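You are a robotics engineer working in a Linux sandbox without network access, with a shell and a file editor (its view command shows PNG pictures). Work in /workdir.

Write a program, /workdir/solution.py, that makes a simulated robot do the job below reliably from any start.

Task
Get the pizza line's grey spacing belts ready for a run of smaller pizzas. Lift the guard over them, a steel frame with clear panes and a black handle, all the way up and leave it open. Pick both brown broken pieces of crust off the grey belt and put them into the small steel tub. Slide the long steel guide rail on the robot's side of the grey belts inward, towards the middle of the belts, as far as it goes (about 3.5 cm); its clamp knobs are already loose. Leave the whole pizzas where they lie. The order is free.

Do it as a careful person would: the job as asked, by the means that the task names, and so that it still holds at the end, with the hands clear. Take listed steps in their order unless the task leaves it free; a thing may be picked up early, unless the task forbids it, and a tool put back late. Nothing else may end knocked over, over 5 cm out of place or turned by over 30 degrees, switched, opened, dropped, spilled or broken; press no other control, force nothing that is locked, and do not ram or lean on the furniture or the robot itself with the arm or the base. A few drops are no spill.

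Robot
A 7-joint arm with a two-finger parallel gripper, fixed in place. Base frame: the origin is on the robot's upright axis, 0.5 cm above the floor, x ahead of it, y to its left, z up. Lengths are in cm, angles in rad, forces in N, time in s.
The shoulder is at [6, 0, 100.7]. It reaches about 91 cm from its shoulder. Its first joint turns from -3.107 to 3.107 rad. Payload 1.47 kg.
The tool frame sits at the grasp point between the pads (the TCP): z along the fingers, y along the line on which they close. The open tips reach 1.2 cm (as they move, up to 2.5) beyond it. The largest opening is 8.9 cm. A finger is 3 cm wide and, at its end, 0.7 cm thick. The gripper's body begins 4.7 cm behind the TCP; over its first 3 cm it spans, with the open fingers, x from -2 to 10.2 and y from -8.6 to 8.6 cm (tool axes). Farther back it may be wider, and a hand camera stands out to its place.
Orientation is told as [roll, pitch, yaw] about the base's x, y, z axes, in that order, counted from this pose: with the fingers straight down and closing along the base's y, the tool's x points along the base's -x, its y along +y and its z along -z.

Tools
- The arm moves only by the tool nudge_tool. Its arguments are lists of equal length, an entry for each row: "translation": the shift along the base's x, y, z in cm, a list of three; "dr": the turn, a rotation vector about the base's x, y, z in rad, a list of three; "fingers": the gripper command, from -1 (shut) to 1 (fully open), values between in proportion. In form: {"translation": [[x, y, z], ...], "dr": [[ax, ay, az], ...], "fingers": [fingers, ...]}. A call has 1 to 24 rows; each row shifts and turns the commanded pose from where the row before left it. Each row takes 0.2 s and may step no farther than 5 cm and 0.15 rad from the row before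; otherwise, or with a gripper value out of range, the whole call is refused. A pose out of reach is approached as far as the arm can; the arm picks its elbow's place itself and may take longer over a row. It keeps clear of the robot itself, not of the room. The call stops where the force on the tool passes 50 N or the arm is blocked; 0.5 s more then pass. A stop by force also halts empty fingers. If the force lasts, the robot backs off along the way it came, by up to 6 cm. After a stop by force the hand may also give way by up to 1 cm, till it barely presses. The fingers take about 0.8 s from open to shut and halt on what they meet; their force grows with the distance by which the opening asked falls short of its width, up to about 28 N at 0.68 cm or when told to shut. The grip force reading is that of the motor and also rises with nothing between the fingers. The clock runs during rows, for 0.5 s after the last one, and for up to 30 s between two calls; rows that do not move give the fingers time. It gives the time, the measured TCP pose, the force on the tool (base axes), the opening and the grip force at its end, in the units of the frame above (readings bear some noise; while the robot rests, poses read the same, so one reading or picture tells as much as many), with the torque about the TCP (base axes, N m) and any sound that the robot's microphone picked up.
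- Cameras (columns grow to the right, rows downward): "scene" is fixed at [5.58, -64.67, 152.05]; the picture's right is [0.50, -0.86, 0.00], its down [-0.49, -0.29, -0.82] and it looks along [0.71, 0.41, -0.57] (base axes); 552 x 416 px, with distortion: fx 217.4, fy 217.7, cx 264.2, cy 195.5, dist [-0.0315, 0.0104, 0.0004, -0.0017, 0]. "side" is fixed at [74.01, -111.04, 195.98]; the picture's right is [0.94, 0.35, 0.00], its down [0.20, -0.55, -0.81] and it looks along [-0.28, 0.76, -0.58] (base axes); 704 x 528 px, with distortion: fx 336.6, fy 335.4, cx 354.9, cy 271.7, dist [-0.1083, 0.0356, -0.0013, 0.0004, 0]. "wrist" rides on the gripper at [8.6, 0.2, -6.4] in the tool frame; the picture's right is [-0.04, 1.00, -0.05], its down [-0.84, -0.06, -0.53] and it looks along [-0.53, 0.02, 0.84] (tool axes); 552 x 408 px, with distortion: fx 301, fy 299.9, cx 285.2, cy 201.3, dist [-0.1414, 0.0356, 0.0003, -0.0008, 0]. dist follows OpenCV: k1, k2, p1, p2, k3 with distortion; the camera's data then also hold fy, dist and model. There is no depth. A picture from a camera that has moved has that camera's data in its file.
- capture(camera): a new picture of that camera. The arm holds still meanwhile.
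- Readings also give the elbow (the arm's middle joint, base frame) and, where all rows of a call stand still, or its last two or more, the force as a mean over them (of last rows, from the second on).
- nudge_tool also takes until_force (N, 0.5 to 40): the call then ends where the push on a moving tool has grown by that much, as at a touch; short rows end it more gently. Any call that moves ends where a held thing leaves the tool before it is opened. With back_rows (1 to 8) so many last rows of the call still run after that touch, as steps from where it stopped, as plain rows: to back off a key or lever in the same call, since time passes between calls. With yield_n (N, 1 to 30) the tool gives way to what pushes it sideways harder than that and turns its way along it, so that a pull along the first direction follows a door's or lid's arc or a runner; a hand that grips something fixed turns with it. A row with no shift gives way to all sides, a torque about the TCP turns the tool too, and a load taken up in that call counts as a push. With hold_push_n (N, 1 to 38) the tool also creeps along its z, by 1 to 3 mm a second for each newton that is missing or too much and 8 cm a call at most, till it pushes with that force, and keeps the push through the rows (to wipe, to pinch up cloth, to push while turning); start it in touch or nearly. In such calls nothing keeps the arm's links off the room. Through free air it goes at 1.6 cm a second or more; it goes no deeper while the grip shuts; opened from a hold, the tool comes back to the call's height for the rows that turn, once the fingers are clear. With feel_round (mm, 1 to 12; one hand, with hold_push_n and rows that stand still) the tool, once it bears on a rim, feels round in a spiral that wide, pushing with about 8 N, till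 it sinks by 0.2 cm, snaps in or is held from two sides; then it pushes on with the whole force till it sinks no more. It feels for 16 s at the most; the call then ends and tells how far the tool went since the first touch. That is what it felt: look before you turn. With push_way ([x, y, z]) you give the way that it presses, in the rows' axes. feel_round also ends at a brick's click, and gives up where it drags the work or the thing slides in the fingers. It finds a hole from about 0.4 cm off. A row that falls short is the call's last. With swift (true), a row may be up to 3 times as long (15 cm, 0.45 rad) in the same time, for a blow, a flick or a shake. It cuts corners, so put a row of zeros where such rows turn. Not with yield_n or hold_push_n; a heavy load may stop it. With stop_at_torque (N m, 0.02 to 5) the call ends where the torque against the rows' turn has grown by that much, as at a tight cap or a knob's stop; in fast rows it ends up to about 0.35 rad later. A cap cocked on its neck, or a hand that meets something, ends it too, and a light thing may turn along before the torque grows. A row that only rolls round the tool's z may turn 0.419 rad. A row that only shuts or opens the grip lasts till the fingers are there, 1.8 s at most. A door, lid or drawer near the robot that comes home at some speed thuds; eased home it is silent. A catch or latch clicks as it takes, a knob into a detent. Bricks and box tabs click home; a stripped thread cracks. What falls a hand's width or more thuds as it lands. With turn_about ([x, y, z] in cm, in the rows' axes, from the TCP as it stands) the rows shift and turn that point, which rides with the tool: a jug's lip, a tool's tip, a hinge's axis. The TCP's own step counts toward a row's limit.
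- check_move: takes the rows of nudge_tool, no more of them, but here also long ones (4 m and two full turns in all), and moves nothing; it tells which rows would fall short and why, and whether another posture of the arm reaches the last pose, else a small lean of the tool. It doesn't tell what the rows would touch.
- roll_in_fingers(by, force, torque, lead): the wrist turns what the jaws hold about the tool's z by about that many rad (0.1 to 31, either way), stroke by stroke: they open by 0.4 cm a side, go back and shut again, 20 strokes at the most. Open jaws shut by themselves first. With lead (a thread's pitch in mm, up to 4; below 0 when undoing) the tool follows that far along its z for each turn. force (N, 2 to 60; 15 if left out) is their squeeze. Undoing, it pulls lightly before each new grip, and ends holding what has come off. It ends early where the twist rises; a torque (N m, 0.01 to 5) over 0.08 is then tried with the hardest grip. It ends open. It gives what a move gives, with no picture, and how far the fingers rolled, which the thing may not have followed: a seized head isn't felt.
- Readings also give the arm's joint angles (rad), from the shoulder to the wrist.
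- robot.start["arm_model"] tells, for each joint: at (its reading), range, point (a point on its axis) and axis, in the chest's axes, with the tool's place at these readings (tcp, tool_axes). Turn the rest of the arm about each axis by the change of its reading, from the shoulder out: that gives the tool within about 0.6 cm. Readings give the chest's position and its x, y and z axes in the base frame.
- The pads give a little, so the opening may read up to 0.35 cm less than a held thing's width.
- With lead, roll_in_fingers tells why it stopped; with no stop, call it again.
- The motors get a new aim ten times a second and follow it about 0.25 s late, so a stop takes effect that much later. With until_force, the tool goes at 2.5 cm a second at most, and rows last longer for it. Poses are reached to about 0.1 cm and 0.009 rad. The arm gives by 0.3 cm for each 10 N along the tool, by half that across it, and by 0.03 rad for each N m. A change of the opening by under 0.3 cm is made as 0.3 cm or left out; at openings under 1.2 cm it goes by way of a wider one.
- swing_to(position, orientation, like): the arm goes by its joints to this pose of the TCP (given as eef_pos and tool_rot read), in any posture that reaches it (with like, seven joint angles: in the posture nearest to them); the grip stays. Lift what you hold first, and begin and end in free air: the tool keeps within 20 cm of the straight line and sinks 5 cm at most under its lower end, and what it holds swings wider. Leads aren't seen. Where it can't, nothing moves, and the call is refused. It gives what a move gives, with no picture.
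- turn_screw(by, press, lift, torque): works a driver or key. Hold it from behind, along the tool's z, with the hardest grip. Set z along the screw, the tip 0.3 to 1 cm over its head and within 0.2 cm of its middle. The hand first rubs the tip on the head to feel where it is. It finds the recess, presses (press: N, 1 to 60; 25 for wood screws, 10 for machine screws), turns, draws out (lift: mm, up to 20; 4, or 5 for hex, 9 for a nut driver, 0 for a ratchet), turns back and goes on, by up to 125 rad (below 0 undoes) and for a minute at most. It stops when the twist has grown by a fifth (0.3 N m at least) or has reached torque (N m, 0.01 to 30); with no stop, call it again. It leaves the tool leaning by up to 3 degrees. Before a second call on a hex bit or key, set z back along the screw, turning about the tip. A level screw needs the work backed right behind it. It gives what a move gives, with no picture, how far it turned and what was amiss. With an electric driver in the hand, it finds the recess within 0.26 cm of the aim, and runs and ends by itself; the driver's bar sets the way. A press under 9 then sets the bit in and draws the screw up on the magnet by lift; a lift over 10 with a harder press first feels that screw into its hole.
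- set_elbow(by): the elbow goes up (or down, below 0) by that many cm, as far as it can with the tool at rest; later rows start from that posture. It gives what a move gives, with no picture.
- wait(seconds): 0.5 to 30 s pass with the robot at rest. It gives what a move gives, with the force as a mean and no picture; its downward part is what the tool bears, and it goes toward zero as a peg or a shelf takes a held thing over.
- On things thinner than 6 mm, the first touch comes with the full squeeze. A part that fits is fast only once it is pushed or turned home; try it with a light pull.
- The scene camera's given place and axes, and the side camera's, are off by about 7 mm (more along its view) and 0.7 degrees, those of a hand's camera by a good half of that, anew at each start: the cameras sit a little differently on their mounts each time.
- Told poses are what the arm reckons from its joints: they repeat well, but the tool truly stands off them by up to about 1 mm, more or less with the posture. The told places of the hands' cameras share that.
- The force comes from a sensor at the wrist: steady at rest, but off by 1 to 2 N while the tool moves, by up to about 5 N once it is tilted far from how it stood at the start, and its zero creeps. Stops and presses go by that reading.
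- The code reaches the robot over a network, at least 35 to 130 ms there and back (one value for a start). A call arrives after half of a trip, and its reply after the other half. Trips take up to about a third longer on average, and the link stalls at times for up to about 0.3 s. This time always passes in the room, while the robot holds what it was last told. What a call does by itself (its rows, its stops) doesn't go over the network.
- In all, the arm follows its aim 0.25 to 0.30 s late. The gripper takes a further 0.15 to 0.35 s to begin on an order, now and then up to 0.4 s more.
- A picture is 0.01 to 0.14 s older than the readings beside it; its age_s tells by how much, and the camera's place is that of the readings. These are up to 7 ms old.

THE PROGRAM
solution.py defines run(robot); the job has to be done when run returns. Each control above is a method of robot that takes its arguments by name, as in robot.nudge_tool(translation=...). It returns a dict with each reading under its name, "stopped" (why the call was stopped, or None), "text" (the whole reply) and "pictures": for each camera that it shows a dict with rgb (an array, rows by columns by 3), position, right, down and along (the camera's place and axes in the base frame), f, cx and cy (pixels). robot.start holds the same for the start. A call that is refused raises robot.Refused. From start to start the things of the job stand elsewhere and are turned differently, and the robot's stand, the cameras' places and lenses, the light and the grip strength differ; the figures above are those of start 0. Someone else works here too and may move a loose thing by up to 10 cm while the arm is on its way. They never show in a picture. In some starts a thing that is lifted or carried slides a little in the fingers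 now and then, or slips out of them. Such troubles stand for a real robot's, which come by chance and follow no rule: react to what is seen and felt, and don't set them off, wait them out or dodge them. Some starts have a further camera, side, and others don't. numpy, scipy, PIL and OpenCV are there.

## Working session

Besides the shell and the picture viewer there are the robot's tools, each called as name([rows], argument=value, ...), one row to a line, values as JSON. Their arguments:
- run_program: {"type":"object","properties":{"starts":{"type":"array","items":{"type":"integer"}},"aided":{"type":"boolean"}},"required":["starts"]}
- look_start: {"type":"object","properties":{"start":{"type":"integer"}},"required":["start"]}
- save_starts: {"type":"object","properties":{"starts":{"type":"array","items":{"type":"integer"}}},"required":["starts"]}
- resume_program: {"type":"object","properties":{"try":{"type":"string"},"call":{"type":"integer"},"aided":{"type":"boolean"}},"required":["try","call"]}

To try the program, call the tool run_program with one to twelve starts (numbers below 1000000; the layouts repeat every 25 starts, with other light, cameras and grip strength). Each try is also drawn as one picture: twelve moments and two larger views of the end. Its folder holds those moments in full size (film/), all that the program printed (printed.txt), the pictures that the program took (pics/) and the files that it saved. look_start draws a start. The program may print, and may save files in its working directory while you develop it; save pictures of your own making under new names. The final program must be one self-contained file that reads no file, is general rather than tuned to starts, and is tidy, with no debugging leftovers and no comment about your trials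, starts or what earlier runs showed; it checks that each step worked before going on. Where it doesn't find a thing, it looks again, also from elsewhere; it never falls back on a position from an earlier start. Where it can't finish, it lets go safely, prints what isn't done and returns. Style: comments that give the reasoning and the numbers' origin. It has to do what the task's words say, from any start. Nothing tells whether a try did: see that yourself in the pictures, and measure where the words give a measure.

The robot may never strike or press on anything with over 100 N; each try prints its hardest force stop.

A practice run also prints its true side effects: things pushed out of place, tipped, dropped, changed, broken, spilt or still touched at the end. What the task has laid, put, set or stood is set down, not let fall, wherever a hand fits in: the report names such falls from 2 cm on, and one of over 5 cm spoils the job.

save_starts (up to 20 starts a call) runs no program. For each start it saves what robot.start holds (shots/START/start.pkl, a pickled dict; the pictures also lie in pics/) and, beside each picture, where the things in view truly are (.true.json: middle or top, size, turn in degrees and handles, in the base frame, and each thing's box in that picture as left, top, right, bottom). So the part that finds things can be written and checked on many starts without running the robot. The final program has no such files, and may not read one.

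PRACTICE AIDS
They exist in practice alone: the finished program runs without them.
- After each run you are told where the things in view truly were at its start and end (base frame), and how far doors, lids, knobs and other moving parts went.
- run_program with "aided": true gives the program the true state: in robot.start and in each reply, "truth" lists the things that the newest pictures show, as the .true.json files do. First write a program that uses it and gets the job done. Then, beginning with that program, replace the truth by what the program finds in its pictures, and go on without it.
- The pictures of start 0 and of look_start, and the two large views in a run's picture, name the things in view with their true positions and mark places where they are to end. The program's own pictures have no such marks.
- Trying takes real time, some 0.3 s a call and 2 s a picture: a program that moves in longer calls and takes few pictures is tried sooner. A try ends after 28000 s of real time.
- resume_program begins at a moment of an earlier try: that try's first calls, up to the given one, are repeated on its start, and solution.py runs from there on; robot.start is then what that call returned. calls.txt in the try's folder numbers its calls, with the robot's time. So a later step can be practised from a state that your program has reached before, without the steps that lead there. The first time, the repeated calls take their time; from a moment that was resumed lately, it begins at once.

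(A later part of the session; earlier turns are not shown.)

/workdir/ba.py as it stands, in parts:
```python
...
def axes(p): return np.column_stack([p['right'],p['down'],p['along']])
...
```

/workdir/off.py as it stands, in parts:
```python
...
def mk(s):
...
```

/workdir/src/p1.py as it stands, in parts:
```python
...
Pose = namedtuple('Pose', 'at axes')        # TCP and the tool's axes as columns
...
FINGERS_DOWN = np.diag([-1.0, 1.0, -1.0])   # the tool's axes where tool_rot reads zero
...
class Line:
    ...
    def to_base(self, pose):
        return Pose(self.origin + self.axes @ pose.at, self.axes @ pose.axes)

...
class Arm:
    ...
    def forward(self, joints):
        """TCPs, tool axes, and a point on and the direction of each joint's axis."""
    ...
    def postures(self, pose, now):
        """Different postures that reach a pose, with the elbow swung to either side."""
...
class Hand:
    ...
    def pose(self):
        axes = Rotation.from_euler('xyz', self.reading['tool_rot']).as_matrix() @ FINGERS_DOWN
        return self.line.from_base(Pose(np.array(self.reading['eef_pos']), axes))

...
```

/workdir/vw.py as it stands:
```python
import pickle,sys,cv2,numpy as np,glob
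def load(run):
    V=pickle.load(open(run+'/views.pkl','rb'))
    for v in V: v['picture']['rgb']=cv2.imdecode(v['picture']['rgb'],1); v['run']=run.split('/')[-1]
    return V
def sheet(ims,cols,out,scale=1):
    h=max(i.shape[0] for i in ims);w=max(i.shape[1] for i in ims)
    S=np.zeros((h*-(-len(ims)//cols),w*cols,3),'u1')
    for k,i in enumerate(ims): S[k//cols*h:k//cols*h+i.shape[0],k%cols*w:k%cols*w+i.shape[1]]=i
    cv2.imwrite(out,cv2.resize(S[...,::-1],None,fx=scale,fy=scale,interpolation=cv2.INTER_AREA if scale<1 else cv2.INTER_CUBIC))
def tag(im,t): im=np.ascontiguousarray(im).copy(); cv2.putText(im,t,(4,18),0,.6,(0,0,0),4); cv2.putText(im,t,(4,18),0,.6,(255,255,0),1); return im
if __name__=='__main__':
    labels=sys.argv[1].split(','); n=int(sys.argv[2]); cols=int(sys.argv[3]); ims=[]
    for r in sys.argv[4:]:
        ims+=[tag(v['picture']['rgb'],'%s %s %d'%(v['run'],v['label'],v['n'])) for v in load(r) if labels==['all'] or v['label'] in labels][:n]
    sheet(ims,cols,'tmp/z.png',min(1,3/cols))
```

```bash
cd /workdir && for r in runs/014_*; do echo $r; grep TRUTH $r/spy.txt | cut -c1-120; done; cat off.py fake.py
```

```text
runs/014_start1
      TRUTH [7.9, 0.0, [12.2, -10.9, 0.6], [23.1, -12.8, 0.6], [9.6, -68.8, 3.8]]
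      TRUTH [11.3, 0.0, [12.2, -10.9, 0.6], [23.1, -12.8, 0.6], [9.6, -68.8, 3.8]]
      TRUTH [26.6, 0.0, [12.2, -10.9, 0.6], [23.1, -12.8, 0.6], [9.6, -68.8, 3.8]]
      TRUTH [41.8, 0.0, [12.2, -10.9, 0.6], [23.1, -12.8, 0.6], [9.6, -68.8, 3.8]]
      TRUTH [43.2, 0.0, [12.2, -10.9, 0.6], [23.1, -12.8, 0.6], [9.6, -68.8, 3.8]]
      TRUTH [48.3, 0.0, [12.2, -10.9, 0.6], [23.1, -12.8, 0.6], [9.6, -68.8, 3.8]]
      TRUTH [50.9, 0.0, [12.2, -10.9, 0.6], [23.1, -12.8, 0.6], [9.6, -68.8, 3.8]]
      TRUTH [52.0, 0.0, [12.2, -10.9, 0.6], [23.1, -12.8, 0.6], [9.6, -68.8, 3.8]]
      TRUTH [52.0, 0.0, [12.1, -11.2, 0.6], [23.1, -12.8, 0.6], [9.6, -68.8, 3.8]]
      TRUTH [52.0, 0.0, [8.7, -11.4, 5.8], [23.1, -12.8, 0.6], [9.6, -68.8, 3.8]]
      TRUTH [52.0, 0.0, [8.7, -11.4, 5.7], [23.1, -12.8, 0.6], [9.6, -68.8, 3.8]] held cpu4
      TRUTH [52.0, 0.0, [11.8, -44.9, 12.2], [23.1, -12.8, 0.6], [9.6, -68.8, 3.8]]
      TRUTH [52.0, 0.0, [8.9, -68.5, 11.5], [23.1, -12.8, 0.6], [9.6, -68.8, 3.8]]
      TRUTH [52.0, 0.0, [10.0, -70.3, 1.8], [23.1, -12.8, 0.6], [9.6, -68.8, 3.8]]
      TRUTH [52.0, 0.0, [10.0, -70.4, 1.0], [23.1, -12.8, 0.6], [9.6, -68.8, 3.8]]
      TRUTH [52.0, 0.0, [9.5, -70.7, 1.0], [23.1, -12.8, 0.6], [9.6, -68.8, 3.8]]
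      TRUTH [52.0, 0.0, [9.6, -70.8, 1.0], [23.1, -12.8, 0.6], [9.6, -68.8, 3.8]]
      TRUTH [52.0, 0.0, [9.6, -70.8, 1.0], [23.2, -13.1, 0.6], [9.6, -68.8, 3.8]]
      TRUTH [52.0, 0.0, [9.6, -70.8, 1.0], [17.0, -14.9, 5.7], [9.6, -68.8, 3.8]]
      TRUTH [52.0, 0.0, [9.6, -70.8, 1.0], [10.7, -57.7, 11.7], [9.6, -68.8, 3.8]]
      TRUTH [52.0, 0.0, [9.6, -70.8, 1.0], [9.5, -69.3, 11.6], [9.6, -68.8, 3.8]]
      TRUTH [52.0, 0.0, [9.6, -70.8, 1.0], [12.3, -68.2, 1.9], [9.6, -68.8, 3.8]]
      TRUTH [52.0, 0.0, [9.6, -70.8, 1.0], [12.4, -68.2, 1.1], [9.6, -68.8, 3.8]]
      TRUTH [52.0, 0.0, [9.6, -70.8, 1.0], [12.7, -68.6, 1.2], [9.6, -68.8, 3.8]]
      TRUTH [52.0, 0.0, [9.6, -70.8, 1.0], [12.8, -68.6, 1.1], [9.6, -68.8, 3.8]]
      TRUTH [52.0, 3.18, [9.6, -70.8, 1.0], [12.8, -68.6, 1.1], [9.6, -68.8, 3.8]]
      TRUTH [52.0, 3.5, [9.6, -70.8, 1.0], [12.8, -68.6, 1.1], [9.6, -68.8, 3.8]]
runs/014_start2
      TRUTH [8.1, 0.0, [12.1, -10.9, 0.6], [23.1, -12.8, 0.5], [10.7, -69.2, 3.8]]
      TRUTH [11.8, 0.0, [12.1, -10.9, 0.6], [23.1, -12.8, 0.5], [10.7, -69.2, 3.8]]
      TRUTH [27.6, 0.0, [12.1, -10.9, 0.6], [23.1, -12.8, 0.5], [10.7, -69.2, 3.8]]
      TRUTH [43.8, 0.0, [12.1, -10.9, 0.6], [23.1, -12.8, 0.5], [10.7, -69.2, 3.8]]
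      TRUTH [45.1, 0.0, [12.1, -10.9, 0.6], [23.1, -12.8, 0.5], [10.7, -69.2, 3.8]]
      TRUTH [50.4, 0.0, [12.1, -10.9, 0.6], [23.1, -12.8, 0.5], [10.7, -69.2, 3.8]]
      TRUTH [52.0, 0.0, [12.1, -10.9, 0.6], [23.1, -12.8, 0.5], [10.7, -69.2, 3.8]]
      TRUTH [52.0, 0.0, [12.2, -11.3, 0.6], [23.1, -12.8, 0.5], [10.7, -69.2, 3.8]]
      TRUTH [52.0, 0.0, [8.7, -11.7, 5.7], [23.1, -12.8, 0.5], [10.7, -69.2, 3.8]]
      TRUTH [52.0, 0.0, [10.8, -48.2, 12.1], [23.1, -12.8, 0.5], [10.7, -69.2, 3.8]]
      TRUTH [52.0, 0.0, [9.5, -68.5, 11.6], [23.1, -12.8, 0.5], [10.7, -69.2, 3.8]]
      TRUTH [52.0, 0.0, [9.5, -68.6, 11.6], [23.1, -12.8, 0.5], [10.7, -69.2, 3.8]] overtub cpu7
      TRUTH [52.0, 0.0, [10.5, -69.6, 2.0], [23.1, -12.8, 0.5], [10.7, -69.2, 3.8]]
      TRUTH [52.0, 0.0, [10.5, -69.7, 1.0], [23.1, -12.8, 0.5], [10.7, -69.2, 3.8]]
      TRUTH [52.0, 0.0, [10.2, -70.3, 1.0], [23.1, -12.8, 0.5], [10.7, -69.2, 3.8]]
      TRUTH [52.0, 0.0, [10.3, -70.2, 1.0], [23.1, -12.8, 0.5], [10.7, -69.2, 3.8]]
      TRUTH [52.0, 0.0, [10.3, -70.2, 1.0], [23.2, -13.0, 0.5], [10.7, -69.2, 3.8]]
      TRUTH [52.0, 0.0, [10.3, -70.2, 1.0], [16.9, -14.7, 5.6], [10.7, -69.2, 3.8]]
      TRUTH [52.0, 0.0, [10.3, -70.2, 1.0], [11.5, -48.5, 11.9], [10.7, -69.2, 3.8]]
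      TRUTH [52.0, 0.0, [10.3, -70.2, 1.0], [10.0, -69.0, 11.7], [10.7, -69.2, 3.8]]
      TRUTH [52.0, 0.0, [10.7, -70.6, 1.0], [11.5, -70.5, 2.3], [10.7, -69.2, 3.8]]
      TRUTH [52.0, 0.0, [10.7, -70.6, 0.9], [11.5, -70.5, 1.9], [10.7, -69.2, 3.8]]
      TRUTH [52.0, 0.0, [10.7, -70.8, 0.9], [11.2, -70.7, 2.1], [10.7, -69.2, 3.8]]
      TRUTH [52.0, 0.0, [10.7, -70.8, 0.9], [11.3, -70.6, 2.1], [10.7, -69.2, 3.8]]
      TRUTH [52.0, 3.31, [10.7, -70.8, 0.9], [11.3, -70.6, 2.1], [10.7, -69.2, 3.8]]
      TRUTH [52.0, 3.5, [10.7, -70.8, 0.9], [11.3, -70.6, 2.1], [10.7, -69.2, 3.8]]
runs/014_start3
      TRUTH [6.6, 0.0, [12.1, -10.9, 0.6], [23.0, -12.8, 0.6], [13.5, -67.7, 3.9]]
      TRUTH [10.3, 0.0, [12.1, -10.9, 0.6], [23.0, -12.8, 0.6], [13.5, -67.7, 3.9]]
      TRUTH [26.3, 0.0, [12.1, -10.9, 0.6], [23.0, -12.8, 0.6], [13.5, -67.7, 3.9]]
      TRUTH [42.5, 0.0, [12.1, -10.9, 0.6], [23.0, -12.8, 0.6], [13.5, -67.7, 3.9]]
      TRUTH [44.1, 0.0, [12.1, -10.9, 0.6], [23.0, -12.8, 0.6], [13.5, -67.7, 3.9]]
      TRUTH [49.3, 0.0, [12.1, -10.9, 0.6], [23.0, -12.8, 0.6], [13.5, -67.7, 3.9]]
      TRUTH [52.0, 0.0, [12.1, -10.9, 0.6], [23.0, -12.8, 0.6], [13.5, -67.7, 3.9]]
      TRUTH [52.0, 0.0, [12.1, -11.1, 0.6], [23.0, -12.8, 0.6], [13.5, -67.7, 3.9]]
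      TRUTH [52.0, 0.0, [8.5, -11.3, 5.7], [23.0, -12.8, 0.6], [13.5, -67.7, 3.9]]
      TRUTH [52.0, 0.0, [11.6, -52.3, 11.9], [23.0, -12.8, 0.6], [13.5, -67.7, 3.9]]
      TRUTH [52.0, 0.0, [13.0, -67.9, 11.4], [23.0, -12.8, 0.6], [13.5, -67.7, 3.9]]
      TRUTH [52.0, 0.0, [14.6, -69.1, 1.8], [23.0, -12.8, 0.6], [13.5, -67.7, 3.9]]
      TRUTH [52.0, 0.0, [14.5, -69.2, 1.0], [23.0, -12.8, 0.6], [13.5, -67.7, 3.9]]
      TRUTH [52.0, 0.0, [14.3, -69.8, 1.0], [23.0, -12.8, 0.6], [13.5, -67.7, 3.9]]
      TRUTH [52.0, 0.0, [14.3, -69.7, 1.0], [23.0, -12.8, 0.6], [13.5, -67.7, 3.9]]
      TRUTH [52.0, 0.0, [14.3, -69.7, 1.0], [23.1, -12.7, 0.6], [13.5, -67.7, 3.9]]
      TRUTH [52.0, 0.0, [14.3, -69.7, 1.0], [17.1, -15.0, 5.7], [13.5, -67.7, 3.9]]
      TRUTH [52.0, 0.0, [14.3, -69.7, 1.0], [11.2, -42.6, 10.2], [13.5, -67.7, 3.9]]
      TRUTH [52.0, 0.0, [14.3, -69.7, 1.0], [12.6, -66.4, 11.6], [13.5, -67.7, 3.9]]
      TRUTH [52.0, 0.0, [14.5, -70.5, 1.0], [13.3, -67.9, 2.2], [13.5, -67.7, 3.9]]
      TRUTH [52.0, 0.0, [14.6, -70.5, 0.9], [13.3, -67.8, 1.8], [13.5, -67.7, 3.9]]
      TRUTH [52.0, 0.0, [14.5, -70.5, 1.0], [13.0, -68.1, 2.1], [13.5, -67.7, 3.9]]
      TRUTH [52.0, 0.0, [14.5, -70.5, 1.0], [13.2, -67.9, 2.0], [13.5, -67.7, 3.9]]
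      TRUTH [52.0, 3.31, [14.5, -70.5, 1.0], [13.2, -67.9, 2.0], [13.5, -67.7, 3.9]]
      TRUTH [52.0, 3.5, [14.5, -70.5, 1.0], [13.2, -67.9, 2.0], [13.5, -67.7, 3.9]]
runs/014_start32
      TRUTH [-0.0, 0.0, [12.1, -10.8, 0.6], [23.1, -12.7, 0.5], [10.9, -68.0, 3.7]]
      TRUTH [0.0, 0.0, [12.1, -10.8, 0.6], [23.1, -12.7, 0.5], [10.9, -68.0, 3.7]]
      TRUTH [4.4, 0.0, [12.1, -10.8, 0.6], [23.1, -12.7, 0.5], [10.9, -68.0, 3.7]]
      TRUTH [23.7, 0.0, [12.1, -10.8, 0.6], [23.1, -12.7, 0.5], [10.9, -68.0, 3.7]]
      TRUTH [43.4, 0.0, [12.1, -10.8, 0.6], [23.1, -12.7, 0.5], [10.9, -68.0, 3.7]]
      TRUTH [45.1, 0.0, [12.1, -10.8, 0.6], [23.1, -12.7, 0.5], [10.9, -68.0, 3.7]]
      TRUTH [51.4, 0.0, [12.1, -10.8, 0.6], [23.1, -12.7, 0.5], [10.9, -68.0, 3.7]]
      TRUTH [52.0, 0.0, [12.1, -10.8, 0.6], [23.1, -12.7, 0.5], [10.9, -68.0, 3.7]]
      TRUTH [52.0, 0.0, [12.2, -11.2, 0.6], [23.1, -12.7, 0.5], [10.9, -68.0, 3.7]]
      TRUTH [52.0, 0.0, [7.3, -11.9, 5.6], [23.1, -12.7, 0.5], [10.9, -68.0, 3.7]]
      TRUTH [52.0, 0.0, [11.6, -46.8, 12.2], [23.1, -12.7, 0.5], [10.9, -68.0, 3.7]]
      TRUTH [52.0, 0.0, [10.6, -68.5, 11.4], [23.1, -12.7, 0.5], [10.9, -68.0, 3.7]]
      TRUTH [52.0, 0.0, [11.3, -69.1, 1.9], [23.1, -12.7, 0.5], [10.9, -68.0, 3.7]]
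      TRUTH [52.0, 0.0, [11.2, -69.2, 1.0], [23.1, -12.7, 0.5], [10.9, -68.0, 3.7]]
      TRUTH [52.0, 0.0, [10.6, -69.9, 1.0], [23.1, -12.7, 0.5], [10.9, -68.0, 3.7]]
      TRUTH [52.0, 0.0, [10.6, -69.9, 1.0], [23.2, -13.1, 0.5], [10.9, -68.0, 3.7]]
      TRUTH [52.0, 0.0, [10.6, -69.9, 1.0], [16.9, -14.9, 5.7], [10.9, -68.0, 3.7]]
      TRUTH [52.0, 0.0, [10.6, -69.9, 1.0], [11.1, -46.4, 11.7], [10.9, -68.0, 3.7]]
      TRUTH [52.0, 0.0, [10.6, -69.9, 1.0], [10.6, -68.2, 11.8], [10.9, -68.0, 3.7]]
      TRUTH [52.0, 0.0, [10.6, -69.9, 1.0], [10.5, -68.3, 11.8], [10.9, -68.0, 3.7]] overtub cpu11
      TRUTH [52.0, 0.0, [11.0, -70.2, 1.1], [11.7, -69.4, 2.3], [10.9, -68.0, 3.7]]
      TRUTH [52.0, 0.0, [11.1, -70.2, 1.0], [11.8, -69.4, 1.8], [10.9, -68.0, 3.7]]
      TRUTH [52.0, 0.0, [10.9, -70.5, 0.9], [11.4, -69.8, 2.2], [10.9, -68.0, 3.7]]
      TRUTH [52.0, 0.0, [10.9, -70.5, 1.0], [11.7, -69.6, 2.1], [10.9, -68.0, 3.7]]
      TRUTH [52.0, 3.28, [10.9, -70.5, 1.0], [11.7, -69.6, 2.1], [10.9, -68.0, 3.7]]
      TRUTH [52.0, 3.5, [10.9, -70.5, 1.0], [11.7, -69.6, 2.1], [10.9, -68.0, 3.7]]
runs/014_start38
      TRUTH [-0.0, 0.0, [12.1, -10.9, 0.6], [23.1, -12.7, 0.5], [14.8, -68.3, 3.8]]
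      TRUTH [0.0, 0.0, [12.1, -10.9, 0.6], [23.1, -12.7, 0.5], [14.8, -68.3, 3.8]]
      TRUTH [4.4, 0.0, [12.1, -10.9, 0.6], [23.1, -12.7, 0.5], [14.8, -68.3, 3.8]]
      TRUTH [23.7, 0.0, [12.1, -10.9, 0.6], [23.1, -12.7, 0.5], [14.8, -68.3, 3.8]]
      TRUTH [43.3, 0.0, [12.1, -10.9, 0.6], [23.1, -12.7, 0.5], [14.8, -68.3, 3.8]]
      TRUTH [45.1, 0.0, [12.1, -10.9, 0.6], [23.1, -12.7, 0.5], [14.8, -68.3, 3.8]]
      TRUTH [51.4, 0.0, [12.1, -10.9, 0.6], [23.1, -12.7, 0.5], [14.8, -68.3, 3.8]]
      TRUTH [52.0, 0.0, [12.1, -10.9, 0.6], [23.1, -12.7, 0.5], [14.8, -68.3, 3.8]]
      TRUTH [52.0, 0.0, [12.1, -11.0, 0.6], [23.1, -12.7, 0.5], [14.8, -68.3, 3.8]]
      TRUTH [52.0, 0.0, [7.0, -11.7, 5.6], [23.1, -12.7, 0.5], [14.8, -68.3, 3.8]]
      TRUTH [52.0, 0.0, [11.9, -50.4, 11.9], [23.1, -12.7, 0.5], [14.8, -68.3, 3.8]]
      TRUTH [52.0, 0.0, [13.6, -68.0, 11.6], [23.1, -12.7, 0.5], [14.8, -68.3, 3.8]]
      TRUTH [52.0, 0.0, [13.5, -68.1, 11.5], [23.1, -12.7, 0.5], [14.8, -68.3, 3.8]] overtub cpu7
      TRUTH [52.0, 0.0, [15.3, -69.0, 1.8], [23.1, -12.7, 0.5], [14.8, -68.3, 3.8]]
      TRUTH [52.0, 0.0, [15.3, -69.1, 0.9], [23.1, -12.7, 0.5], [14.8, -68.3, 3.8]]
      TRUTH [52.0, 0.0, [14.9, -69.6, 1.0], [23.1, -12.7, 0.5], [14.8, -68.3, 3.8]]
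      TRUTH [52.0, 0.0, [14.5, -70.1, 1.0], [23.1, -12.7, 0.5], [14.8, -68.3, 3.8]]
      TRUTH [52.0, 0.0, [14.5, -70.1, 1.0], [23.1, -12.9, 0.5], [14.8, -68.3, 3.8]]
      TRUTH [52.0, 0.0, [14.5, -70.1, 1.0], [17.0, -15.2, 5.7], [14.8, -68.3, 3.8]]
      TRUTH [52.0, 0.0, [14.5, -70.1, 1.0], [15.6, -11.4, 0.5], [14.8, -68.3, 3.8]]
      TRUTH [52.0, 0.0, [14.5, -70.1, 1.0], [15.5, -11.4, 0.6], [14.8, -68.3, 3.8]]
      TRUTH [52.0, 0.0, [14.5, -70.1, 1.0], [7.9, -14.0, 5.8], [14.8, -68.3, 3.8]]
      TRUTH [52.0, 0.0, [14.5, -70.1, 1.0], [12.3, -42.5, 10.5], [14.8, -68.3, 3.8]]
      TRUTH [52.0, 0.0, [14.5, -70.1, 1.0], [15.6, -68.5, 11.8], [14.8, -68.3, 3.8]]
      TRUTH [52.0, 0.0, [14.5, -70.1, 1.0], [15.6, -68.6, 11.7], [14.8, -68.3, 3.8]] overtub cpu14
      TRUTH [52.0, 0.0, [14.5, -70.1, 1.0], [17.3, -70.5, 2.0], [14.8, -68.3, 3.8]]
      TRUTH [52.0, 0.0, [14.6, -70.0, 0.9], [17.3, -70.5, 1.6], [14.8, -68.3, 3.8]]
      TRUTH [52.0, 0.0, [14.6, -70.0, 0.9], [17.4, -70.4, 1.8], [14.8, -68.3, 3.8]]
      TRUTH [52.0, 0.0, [14.6, -70.0, 0.9], [17.3, -70.5, 1.9], [14.8, -68.3, 3.8]]
      TRUTH [52.0, 3.27, [14.6, -70.0, 0.9], [17.3, -70.5, 1.9], [14.8, -68.3, 3.8]]
      TRUTH [52.0, 3.5, [14.6, -70.0, 0.9], [17.3, -70.5, 1.9], [14.8, -68.3, 3.8]]
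runs/014_start4
      TRUTH [-0.0, 0.0, [12.1, -10.8, 0.6], [23.0, -12.8, 0.6], [15.8, -69.3, 3.8]]
      TRUTH [0.0, 0.0, [12.1, -10.8, 0.6], [23.0, -12.8, 0.6], [15.8, -69.3, 3.8]]
      TRUTH [4.2, 0.0, [12.1, -10.8, 0.6], [23.0, -12.8, 0.6], [15.8, -69.3, 3.8]]
      TRUTH [22.8, 0.0, [12.1, -10.8, 0.6], [23.0, -12.8, 0.6], [15.8, -69.3, 3.8]]
      TRUTH [41.4, 0.0, [12.1, -10.8, 0.6], [23.0, -12.8, 0.6], [15.8, -69.3, 3.8]]
      TRUTH [43.2, 0.0, [12.1, -10.8, 0.6], [23.0, -12.8, 0.6], [15.8, -69.3, 3.8]]
      TRUTH [49.3, 0.0, [12.1, -10.8, 0.6], [23.0, -12.8, 0.6], [15.8, -69.3, 3.8]]
      TRUTH [52.0, 0.0, [12.1, -10.8, 0.6], [23.0, -12.8, 0.6], [15.8, -69.3, 3.8]]
      TRUTH [52.0, 0.0, [12.1, -11.2, 0.6], [23.0, -12.8, 0.6], [15.8, -69.3, 3.8]]
      TRUTH [52.0, 0.0, [8.7, -11.5, 5.9], [23.0, -12.8, 0.6], [15.8, -69.3, 3.8]]
      TRUTH [52.0, 0.0, [11.4, -50.1, 12.1], [23.0, -12.8, 0.6], [15.8, -69.3, 3.8]]
      TRUTH [52.0, 0.0, [14.4, -68.7, 11.6], [23.0, -12.8, 0.6], [15.8, -69.3, 3.8]]
      TRUTH [52.0, 0.0, [15.6, -69.6, 2.0], [23.0, -12.8, 0.6], [15.8, -69.3, 3.8]]
      TRUTH [52.0, 0.0, [15.6, -69.7, 1.0], [23.0, -12.8, 0.6], [15.8, -69.3, 3.8]]
      TRUTH [52.0, 0.0, [15.2, -70.3, 1.0], [23.0, -12.8, 0.6], [15.8, -69.3, 3.8]]
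      TRUTH [52.0, 0.0, [15.3, -70.2, 1.0], [23.0, -12.8, 0.6], [15.8, -69.3, 3.8]]
      TRUTH [52.0, 0.0, [15.3, -70.2, 1.0], [23.1, -12.9, 0.6], [15.8, -69.3, 3.8]]
      TRUTH [52.0, 0.0, [15.3, -70.2, 1.0], [17.0, -15.0, 5.7], [15.8, -69.3, 3.8]]
      TRUTH [52.0, 0.0, [15.3, -70.2, 1.0], [12.1, -48.2, 11.8], [15.8, -69.3, 3.8]]
      TRUTH [52.0, 0.0, [15.3, -70.2, 1.0], [15.4, -68.9, 11.8], [15.8, -69.3, 3.8]]
      TRUTH [52.0, 0.0, [15.3, -70.2, 1.0], [15.3, -68.9, 11.8], [15.8, -69.3, 3.8]] overtub cpu10
      TRUTH [52.0, 0.0, [15.8, -70.5, 1.1], [16.9, -70.2, 2.2], [15.8, -69.3, 3.8]]
      TRUTH [52.0, 0.0, [15.8, -70.5, 1.0], [16.9, -70.2, 1.9], [15.8, -69.3, 3.8]]
      TRUTH [52.0, 0.0, [15.7, -70.8, 1.0], [16.5, -70.6, 2.2], [15.8, -69.3, 3.8]]
      TRUTH [52.0, 0.0, [15.7, -70.7, 1.0], [17.3, -70.1, 1.8], [15.8, -69.3, 3.8]]
      TRUTH [52.0, 0.01, [15.7, -70.7, 1.0], [17.3, -70.1, 1.8], [15.8, -69.3, 3.8]]
      TRUTH [52.0, 3.25, [15.7, -70.7, 1.0], [17.3, -70.1, 1.8], [15.8, -69.3, 3.8]]
      TRUTH [52.0, 3.5, [15.7, -70.7, 1.0], [17.3, -70.1, 1.8], [15.8, -69.3, 3.8]]
runs/014_start44
      TRUTH [-0.0, 0.0, [12.2, -10.8, 0.6], [23.1, -12.8, 0.5], [5.0, -64.8, 3.8]]
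      TRUTH [0.0, 0.0, [12.2, -10.8, 0.6], [23.1, -12.8, 0.5], [5.0, -64.8, 3.8]]
      TRUTH [4.4, 0.0, [12.2, -10.8, 0.6], [23.1, -12.8, 0.5], [5.0, -64.8, 3.8]]
      TRUTH [23.7, 0.0, [12.2, -10.8, 0.6], [23.1, -12.8, 0.5], [5.0, -64.8, 3.8]]
      TRUTH [43.2, 0.0, [12.2, -10.8, 0.6], [23.1, -12.8, 0.5], [5.0, -64.8, 3.8]]
      TRUTH [45.0, 0.0, [12.2, -10.8, 0.6], [23.1, -12.8, 0.5], [5.0, -64.8, 3.8]]
      TRUTH [51.4, 0.0, [12.2, -10.8, 0.6], [23.1, -12.8, 0.5], [5.0, -64.8, 3.8]]
      TRUTH [52.0, 0.0, [12.2, -10.8, 0.6], [23.1, -12.8, 0.5], [5.0, -64.8, 3.8]]
      TRUTH [52.0, 0.0, [12.2, -11.0, 0.6], [23.1, -12.8, 0.5], [5.0, -64.8, 3.8]]
      TRUTH [52.0, 0.0, [5.8, -11.2, 6.0], [23.1, -12.8, 0.5], [5.0, -64.8, 3.8]]
      TRUTH [52.0, 0.0, [7.6, -11.0, 0.7], [23.1, -12.8, 0.5], [5.0, -64.8, 3.8]]
      TRUTH [52.0, 0.0, [7.6, -10.9, 0.7], [23.1, -12.8, 0.5], [5.0, -64.8, 3.8]]
      TRUTH [52.0, 0.0, [7.6, -10.9, 0.6], [23.1, -12.8, 0.5], [5.0, -64.8, 3.8]]
      TRUTH [52.0, 0.0, [7.6, -10.9, 0.7], [23.1, -12.8, 0.5], [5.0, -64.8, 3.8]]
      TRUTH [52.0, 0.0, [6.1, -10.7, 6.0], [23.1, -12.8, 0.5], [5.0, -64.8, 3.8]]
      TRUTH [52.0, 0.0, [5.3, -51.3, 11.9], [23.1, -12.8, 0.5], [5.0, -64.8, 3.8]]
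      TRUTH [52.0, 0.0, [5.1, -64.8, 11.9], [23.1, -12.8, 0.5], [5.0, -64.8, 3.8]]
      TRUTH [52.0, 0.0, [5.1, -64.8, 11.8], [23.1, -12.8, 0.5], [5.0, -64.8, 3.8]] overtub cpu9
      TRUTH [52.0, 0.0, [5.9, -65.1, 2.2], [23.1, -12.8, 0.5], [5.0, -64.8, 3.8]]
      TRUTH [52.0, 0.0, [5.9, -65.2, 1.0], [23.1, -12.8, 0.5], [5.0, -64.8, 3.8]]
      TRUTH [52.0, 0.0, [6.3, -64.7, 1.0], [23.1, -12.8, 0.5], [5.0, -64.8, 3.8]]
      TRUTH [52.0, 0.0, [6.3, -64.7, 1.0], [23.2, -12.9, 0.5], [5.0, -64.8, 3.8]]
      TRUTH [52.0, 0.0, [6.3, -64.7, 1.0], [17.1, -15.0, 5.7], [5.0, -64.8, 3.8]]
      TRUTH [52.0, 0.0, [6.3, -64.7, 1.0], [15.6, -11.4, 0.6], [5.0, -64.8, 3.8]]
      TRUTH [52.0, 0.0, [6.3, -64.7, 1.0], [15.6, -11.3, 0.6], [5.0, -64.8, 3.8]]
      TRUTH [52.0, 0.0, [6.3, -64.7, 1.0], [15.6, -11.2, 0.7], [5.0, -64.8, 3.8]]
      TRUTH [52.0, 0.0, [6.3, -64.7, 1.0], [6.8, -14.4, 5.5], [5.0, -64.8, 3.8]]
      TRUTH [52.0, 0.0, [6.3, -64.7, 1.0], [6.7, -14.4, 6.1], [5.0, -64.8, 3.8]]
      TRUTH [52.0, 0.0, [6.3, -64.7, 1.0], [6.3, -53.3, 12.0], [5.0, -64.8, 3.8]]
      TRUTH [52.0, 0.0, [6.3, -64.7, 1.0], [6.1, -65.0, 12.0], [5.0, -64.8, 3.8]]
      TRUTH [52.0, 0.0, [6.3, -64.7, 1.0], [6.1, -65.0, 12.1], [5.0, -64.8, 3.8]] overtub cpu18
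      TRUTH [52.0, 0.0, [6.3, -64.7, 1.0], [7.6, -65.5, 2.3], [5.0, -64.8, 3.8]]
      TRUTH [52.0, 0.0, [6.3, -64.7, 0.9], [7.6, -65.5, 1.9], [5.0, -64.8, 3.8]]
      TRUTH [52.0, 0.0, [6.4, -64.8, 1.0], [7.7, -65.8, 2.0], [5.0, -64.8, 3.8]]
      TRUTH [52.0, 0.0, [6.3, -64.7, 1.0], [4.4, -68.2, 1.0], [5.0, -64.8, 3.8]]
      TRUTH [52.0, 3.31, [6.3, -64.7, 1.0], [4.4, -68.2, 1.0], [5.0, -64.8, 3.8]]
      TRUTH [52.0, 3.5, [6.3, -64.7, 1.0], [4.4, -68.2, 1.0], [5.0, -64.8, 3.8]]
runs/014_start6
      TRUTH [-0.0, 0.0, [12.1, -10.8, 0.6], [23.0, -12.8, 0.6], [8.8, -69.5, 4.0]]
      TRUTH [-0.0, 0.0, [12.1, -10.8, 0.6], [8.8, -69.5, 4.0]] guard cpu1
      TRUTH [0.0, 0.0, [12.1, -10.8, 0.6], [8.8, -69.5, 4.0]]
      TRUTH [4.2, 0.0, [12.1, -10.8, 0.6], [8.8, -69.5, 4.0]]
      TRUTH [22.8, 0.0, [12.1, -10.8, 0.6], [8.8, -69.5, 4.0]]
      TRUTH [41.3, 0.0, [12.1, -10.8, 0.6], [8.8, -69.5, 4.0]]
      TRUTH [43.2, 0.0, [12.1, -10.8, 0.6], [8.8, -69.5, 4.0]]
      TRUTH [49.3, 0.0, [12.1, -10.8, 0.6], [8.8, -69.5, 4.0]]
      TRUTH [52.0, 0.0, [12.1, -10.8, 0.6], [8.8, -69.5, 4.0]]
      TRUTH [52.0, 0.0, [12.1, -10.8, 0.6], [23.0, -12.8, 0.6], [8.8, -69.5, 4.0]] crusts cpu4
      TRUTH [52.0, 0.0, [12.1, -11.1, 0.6], [23.0, -12.8, 0.6], [8.8, -69.5, 4.0]]
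      TRUTH [52.0, 0.0, [8.7, -11.6, 5.8], [23.0, -12.8, 0.6], [8.8, -69.5, 4.0]]
      TRUTH [52.0, 0.0, [10.3, -52.2, 11.9], [23.0, -12.8, 0.6], [8.8, -69.5, 4.0]]
      TRUTH [52.0, 0.0, [8.7, -69.8, 11.6], [23.0, -12.8, 0.6], [8.8, -69.5, 4.0]]
      TRUTH [52.0, 0.0, [8.8, -69.9, 11.5], [8.8, -69.5, 4.0]] overtub cpu6
      TRUTH [52.0, 0.0, [10.1, -70.5, 1.9], [8.8, -69.5, 4.0]]
      TRUTH [52.0, 0.0, [10.2, -70.5, 1.0], [8.8, -69.5, 4.0]]
      TRUTH [52.0, 0.0, [10.1, -71.2, 1.0], [8.8, -69.5, 4.0]]
      TRUTH [52.0, 0.0, [10.1, -71.2, 1.0], [23.0, -12.8, 0.6], [8.8, -69.5, 4.0]] crusts cpu6
      TRUTH [52.0, 0.0, [10.1, -71.2, 1.0], [23.1, -12.9, 0.6], [8.8, -69.5, 4.0]]
      TRUTH [52.0, 0.0, [10.1, -71.2, 1.0], [17.0, -15.3, 5.7], [8.8, -69.5, 4.0]]
      TRUTH [52.0, 0.0, [10.1, -71.2, 1.0], [10.7, -46.1, 12.2], [8.8, -69.5, 4.0]]
      TRUTH [52.0, 0.0, [10.1, -71.2, 1.0], [7.2, -69.1, 11.7], [8.8, -69.5, 4.0]]
      TRUTH [52.0, 0.0, [10.6, -71.6, 1.0], [8.7, -69.7, 2.3], [8.8, -69.5, 4.0]]
      TRUTH [52.0, 0.0, [10.6, -71.6, 0.9], [8.7, -69.7, 2.0], [8.8, -69.5, 4.0]]
      TRUTH [52.0, 0.0, [10.6, -71.6, 1.0], [8.5, -69.8, 2.1], [8.8, -69.5, 4.0]]
      TRUTH [52.0, 0.0, [10.6, -71.6, 1.0], [8.3, -69.6, 2.0], [8.8, -69.5, 4.0]]
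      TRUTH [52.0, 0.0, [10.6, -71.6, 1.0], [8.8, -69.5, 4.0]] crusts cpu9
      TRUTH [52.0, 0.0, [10.6, -71.6, 1.0], [8.3, -69.6, 2.0], [8.8, -69.5, 4.0]] tubcheck cpu9
      TRUTH [52.0, 3.11, [10.6, -71.6, 1.0], [8.3, -69.6, 2.0], [8.8, -69.5, 4.0]]
      TRUTH [52.0, 3.5, [10.6, -71.6, 1.0], [8.3, -69.6, 2.0], [8.8, -69.5, 4.0]]
from dev import start,things
import types
exec(''.join(open('src/%s.py'%n).read() for n in ('p1','stub','p3','devhook')))
def mk(s):
    d=start(s); line=Line(true_place(things(s))); hand=Hand(types.SimpleNamespace(start=d),line)
    T=things(s); m=lambda p:(np.array(p)-line.origin)@line.axes
    t=[t for t in T if 'tub' in t['name']][0]
    line.tub=Tub(m(t['centre'])*[1,1,0],t['yaw']-np.degrees(line.place[3]),t['size'][0]/19.2)
    line.pizzas=[np.array([17.,-37,0]),np.array([19.,15,0])]
    a=[t for t in T if 'guard' in t['name']][0]['now']; line.guard=(a,a)
    return line,hand
# kinematic stand-in for the robot, for testing plans offline with the truth stubs
from off import *
import off,copy
class Fake:
    class Refused(Exception): pass
    def __init__(s,n):
        s.line,s.h=mk(n); s.start=dict(start(n)); T=copy.deepcopy(things(n)); s.r=dict(s.start); s.log=[]
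        L0=Line(true_place(things(0))); mv=lambda p:(((np.array(p)-L0.origin)@L0.axes)@s.line.axes.T+s.line.origin).tolist()
        T=[t for t in T if 'crust' not in t['name']]+[dict(t,centre=mv(t['centre']),corners=mv(t['corners'])) for t in things(0) if 'crust' in t['name']]
        s.start['truth']=s.T=T
    def ret(s,q,w=None):
        at,ax,_,_=s.h.arm.forward(q[None]); P=s.line.to_base(Pose(at[0],ax[0]))
        s.r=dict(s.r,eef_pos=P.at,tool_rot=Rotation.from_matrix(P.axes@FINGERS_DOWN).as_euler('xyz'),stopped=None,truth=s.T); s.r['joint angles']=q
        if w is not None: s.r['gripper_width']=w
        s.h.reading=s.r; return s.r
    def swing_to(s,like,**k): s.log.append('s'); return s.ret(np.array(like))
    def nudge_tool(s,translation,dr,fingers,**k):
        P=s.line.to_base(s.h.pose); q=s.h.joints[None]
        for t,r in zip(translation,dr):
            P=Pose(P.at+t,turn(r)@P.axes); q,ok=s.h.arm.solve(q,s.line.from_base(P),10)
        return s.ret(q[0],4.45*(fingers[-1]+1))
    def capture(s,camera): s.log.append(' %s%s '%(LABEL[0],s.h.joints.round(1))); return dict(pictures=s.start['pictures'])
if __name__=='__main__':
    import sys
    for n in map(int,sys.argv[1:]):
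        f=Fake(n); S=Spy(f); SPY[0]=S; t=time.time(); job=Job(f); job.find_line(); job.see_guard(0)
        print(n,'t%.1f'%(time.time()-t),''.join(f.log))
```

```bash
cd /workdir && grep -B3 -A1 "held cpu" runs/014_start44/spy.txt | cut -c1-200 | head -30; cat > t10.py <<'E'
from off import *
import sys
def setq(h,q,w):
    at,ax,_,_=h.arm.forward(np.array(q)[None]); P=h.line.to_base(Pose(at[0],ax[0]))
    h.reading=dict(h.reading,eef_pos=P.at,tool_rot=Rotation.from_matrix(P.axes@FINGERS_DOWN).as_euler('xyz'),gripper_width=w); h.reading['joint angles']=np.array(q)
line,h=mk(13); line.guard=(52,52)
print(h.arm.low,h.arm.high)
setq(h,[-0.18,0.52,-0.3,1.62,2.26,0.13,-2.15],1.68); print(h.pose.at)
print(h.arm.postures(h.pose,h.joints).round(2))
E
OMP_NUM_THREADS=1 python3 t10.py
```

```text
      TRUTH [52.0, 0.0, [12.2, -11.0, 0.6], [23.1, -12.8, 0.5], [5.0, -64.8, 3.8]]
51 nudge_tool {'until_force': 10} t102 p[  5.65 -11.02   8.19] F[ 0.1 -0.3 -0.2] w1.48 g0 q[-0.39  0.14 -0.12  1.83  0.01  1.18  0.2 ]
      TRUTH [52.0, 0.0, [5.8, -11.2, 6.0], [23.1, -12.8, 0.5], [5.0, -64.8, 3.8]]
52 capture {'camera': 'wrist'} held cpu5
53 nudge_tool  t106 p[  5.66 -11.02   8.15] F[ 0.1 -0.2 -0.1] w4.00 g0 q[-0.39  0.14 -0.12  1.83  0.01  1.18  0.2 ]
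--
      TRUTH [52.0, 0.0, [7.6, -10.9, 0.7], [23.1, -12.8, 0.5], [5.0, -64.8, 3.8]]
77 nudge_tool {'until_force': 10} t143 p[  6.07 -10.61   8.41] F[-0.2 -0.3 -0.3] w1.32 g0 q[-0.42  0.02 -0.03  2.03 -0.12  0.91  0.52]
      TRUTH [52.0, 0.0, [6.1, -10.7, 6.0], [23.1, -12.8, 0.5], [5.0, -64.8, 3.8]]
78 capture {'camera': 'wrist'} held cpu8
      drop 0.06666666666666667 [ 1.   -0.37  3.11] 9.999999999999975 0.3 4.0
--
      TRUTH [52.0, 0.0, [6.3, -64.7, 1.0], [23.2, -12.9, 0.5], [5.0, -64.8, 3.8]]
101 nudge_tool {'until_force': 10} t196 p[ 15.72 -15.25   8.06] F[-0.4 -0.1 -0.1] w1.68 g0 q[-0.44  0.12 -0.15  2.11  2.33  0.27 -2.43]
      TRUTH [52.0, 0.0, [6.3, -64.7, 1.0], [17.1, -15.0, 5.7], [5.0, -64.8, 3.8]]
102 capture {'camera': 'wrist'} held cpu12
103 nudge_tool  t200 p[ 15.74 -15.26   8.07] F[-0.4 -0.1  0. ] w4.00 g0 q[-0.44  0.12 -0.15  2.11  2.33  0.27 -2.43]
--
      TRUTH [52.0, 0.0, [6.3, -64.7, 1.0], [6.8, -14.4, 5.5], [5.0, -64.8, 3.8]]
122 nudge_tool {'until_force': 10} t236 p[  6.51 -14.62   8.45] F[-0.1 -0.1  0.1] w1.51 g0 q[-0.47 -0.01 -0.12  2.06  0.06  0.88 -0.23]
      TRUTH [52.0, 0.0, [6.3, -64.7, 1.0], [6.7, -14.4, 6.1], [5.0, -64.8, 3.8]]
123 capture {'camera': 'wrist'} held cpu15
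      drop 0.7640890147515575 [ 2.06 -0.76  3.2 ] 18.000000000000007 0.3 4.0
[-2.97 -1.94 -2.97  0.03 -2.97 -1.2  -2.97] [2.97 1.98 2.97 2.85 2.97 2.5  2.97]
[ 15.57 -15.27   7.7 ]
[[-0.18  0.52 -0.3   1.62  2.26  0.13 -2.15]
 [-0.26  0.6  -0.5   1.81 -0.82 -0.51  0.88]
 [-0.86  0.58  0.39  1.47 -2.97 -0.05  2.73]
 [ 2.1  -0.64 -2.38  1.89  0.51 -0.42 -0.84]
 [ 2.25 -0.56 -2.67  1.93  0.13 -0.39 -0.38]
 [-0.01  0.55 -0.51  1.65  2.21  0.2  -2.01]
 [ 0.42  0.82 -1.12  1.74  2.2   0.5  -1.63]
 [-0.59  0.53 -0.    1.9  -0.43 -0.41  0.31]
 [-0.09  0.53 -0.42  1.64  2.23  0.17 -2.07]
 [-0.15  0.65 -0.66  1.78 -0.89 -0.56  1.03]
 [ 0.39  0.78 -1.07  1.73  2.19  0.46 -1.67]
 [ 0.47  0.9  -1.21  1.75  2.21  0.56 -1.56]
 [-0.12  0.66 -0.71  1.77 -0.91 -0.58  1.08]
 [ 2.16 -0.6  -2.5   1.91  0.35 -0.41 -0.64]
 [-0.28  0.51 -0.18  1.6   2.31  0.09 -2.25]
 [ 0.31  0.7  -0.94  1.71  2.18  0.39 -1.75]
 [-0.55  0.53 -0.06  1.89 -0.49 -0.42  0.39]
 [-0.2   0.52 -0.28  1.62  2.27  0.12 -2.16]
 [ 0.26  0.66 -0.86  1.7   2.18  0.35 -1.8 ]
 [-0.02  0.75 -0.89  1.73 -0.95 -0.66  1.24]
 [-0.45  0.51  0.02  1.56  2.42  0.03 -2.44]
 [-0.49  0.54 -0.16  1.88 -0.58 -0.43  0.5 ]
 [-0.33  0.51 -0.13  1.59  2.33  0.08 -2.29]
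 [-0.27  0.59 -0.48  1.81 -0.81 -0.5   0.86]
 [ 0.18  0.62 -0.75  1.69  2.18  0.29 -1.87]
 [-0.66  0.53  0.1   1.91 -0.32 -0.4   0.17]
 [-0.61  0.53  0.19  1.51  2.63 -0.02 -2.74]
 [-0.32  0.58 -0.4   1.83 -0.76 -0.48  0.78]
 [-1.09  0.64  0.61  1.54 -2.47  0.02  2.09]
 [-0.76  0.54  0.27  1.93 -0.13 -0.39 -0.06]
 [-0.7   0.55  0.27  1.48  2.82 -0.04 -2.97]
 [-1.2   0.82  1.11  1.79  0.87 -0.54 -1.41]
 [-0.49  0.52  0.06  1.55  2.47  0.02 -2.51]
 [-1.03  0.62  0.55  1.52 -2.56 -0.    2.21]
 [-1.    0.61  0.68  1.9   0.4  -0.41 -0.71]
 [-1.2   0.68  0.74  1.59 -2.33  0.08  1.86]
 [-0.9   0.59  0.43  1.48 -2.85 -0.04  2.58]
 [-1.15  0.74  0.98  1.83  0.76 -0.48 -1.22]
 [-0.29  0.59 -0.45  1.82 -0.79 -0.5   0.83]
 [-0.66  0.54  0.23  1.49  2.72 -0.03 -2.85]
 [-1.1   0.64  0.62  1.55 -2.45  0.02  2.06]
 [-1.28  0.72  0.84  1.62 -2.27  0.12  1.74]
 [-1.1   0.68  0.87  1.86  0.64 -0.45 -1.03]
 [-0.82  0.55  0.36  1.93 -0.01 -0.39 -0.2 ]
 [-1.42  0.85  1.06  1.67 -2.19  0.25  1.5 ]
 [-1.32  0.75  0.9   1.63 -2.24  0.15  1.67]
 [-0.86  0.56  0.43  1.93  0.07 -0.39 -0.3 ]
 [-1.19  0.79  1.07  1.8   0.84 -0.52 -1.35]
 [-1.52  1.    1.24  1.71 -2.18  0.38  1.33]]
```

```bash
cd /workdir && cat dev.py | head -40 && python3 vw.py all 20 4 runs/014_start1
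```

```text
import json,pickle,glob,numpy as np,sys,cv2
np.set_printoptions(precision=2,suppress=True,linewidth=200)
def things(s): return json.load(open(f'shots/{s}/pics/000_scene.true.json'))['things']
def start(s): return pickle.load(open(f'shots/{s}/start.pkl','rb'))
def mframe(T):
    """machine frame: x inward (across the belt), y downstream, z up; origin under the rail's handle at belt height-ish"""
    g=[t for t in T if t['name']=='guard lid'][0]
    r=[t for t in T if 'rail' in t['name']][0]
    P=np.array(g['pivot']); ax=np.array(r['axis']); ax/=np.linalg.norm(ax)
    H=np.array(r['handles'][0])-ax*r['now']
    d=P-H
    yaw=np.arctan2(d[1],d[0])-np.radians(35.84)
    R=np.array([[np.cos(yaw),-np.sin(yaw),0],[np.sin(yaw),np.cos(yaw),0],[0,0,1]])
    o=H.copy(); o[2]=(H[2]+P[2]-28.0)/2-8.5
    return o,R,yaw
def project(p,P):
    P=np.asarray(P,float)
    Q=(P-np.array(p['position']))@np.array([p['right'],p['down'],p['along']]).T
    x=Q[...,0]/Q[...,2];y=Q[...,1]/Q[...,2]
    k1,k2,p1,p2,k3=p['dist'];r2=x*x+y*y
    g=1+k1*r2+k2*r2*r2+k3*r2**3
    u=p['f']*(x*g+2*p1*x*y+p2*(r2+2*x*x))+p['cx'];v=p['fy']*(y*g+p1*(r2+2*y*y)+2*p2*x*y)+p['cy']
    bad=(Q[...,2]<=0)|(r2>4)
    return np.stack([np.where(bad,-1e4,u),np.where(bad,-1e4,v)],-1)
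def loadpic(f,s=None):
    p=json.load(open(f[:-4]+'.json')); p['rgb']=cv2.imread(f)[...,::-1].copy()
    for k in ('position','right','down','along','dist'): p[k]=np.array(p[k],float)
    if s is not None:
        o,R,_=mframe(things(s) if isinstance(s,int) else s)
        p['position']=(p['position']-o)@R
        for k in ('right','down','along'): p[k]=p[k]@R
    return p
def ray(p,uv):
    K=np.array([[p['f'],0,p['cx']],[0,p['fy'],p['cy']],[0,0,1]])
    n=cv2.undistortPointsIter(np.array(uv,float).reshape(-1,1,2),K,p['dist'],None,None,(3,50,1e-9))[0,0]
    d=n[0]*p['right']+n[1]*p['down']+p['along']; return d/np.linalg.norm(d)
def tri(obs):
    A=np.zeros((3,3));b=np.zeros(3)
    for p,uv in obs:
        d=ray(p,uv);N=np.eye(3)-np.outer(d,d);A+=N;b+=N@p['position']
```

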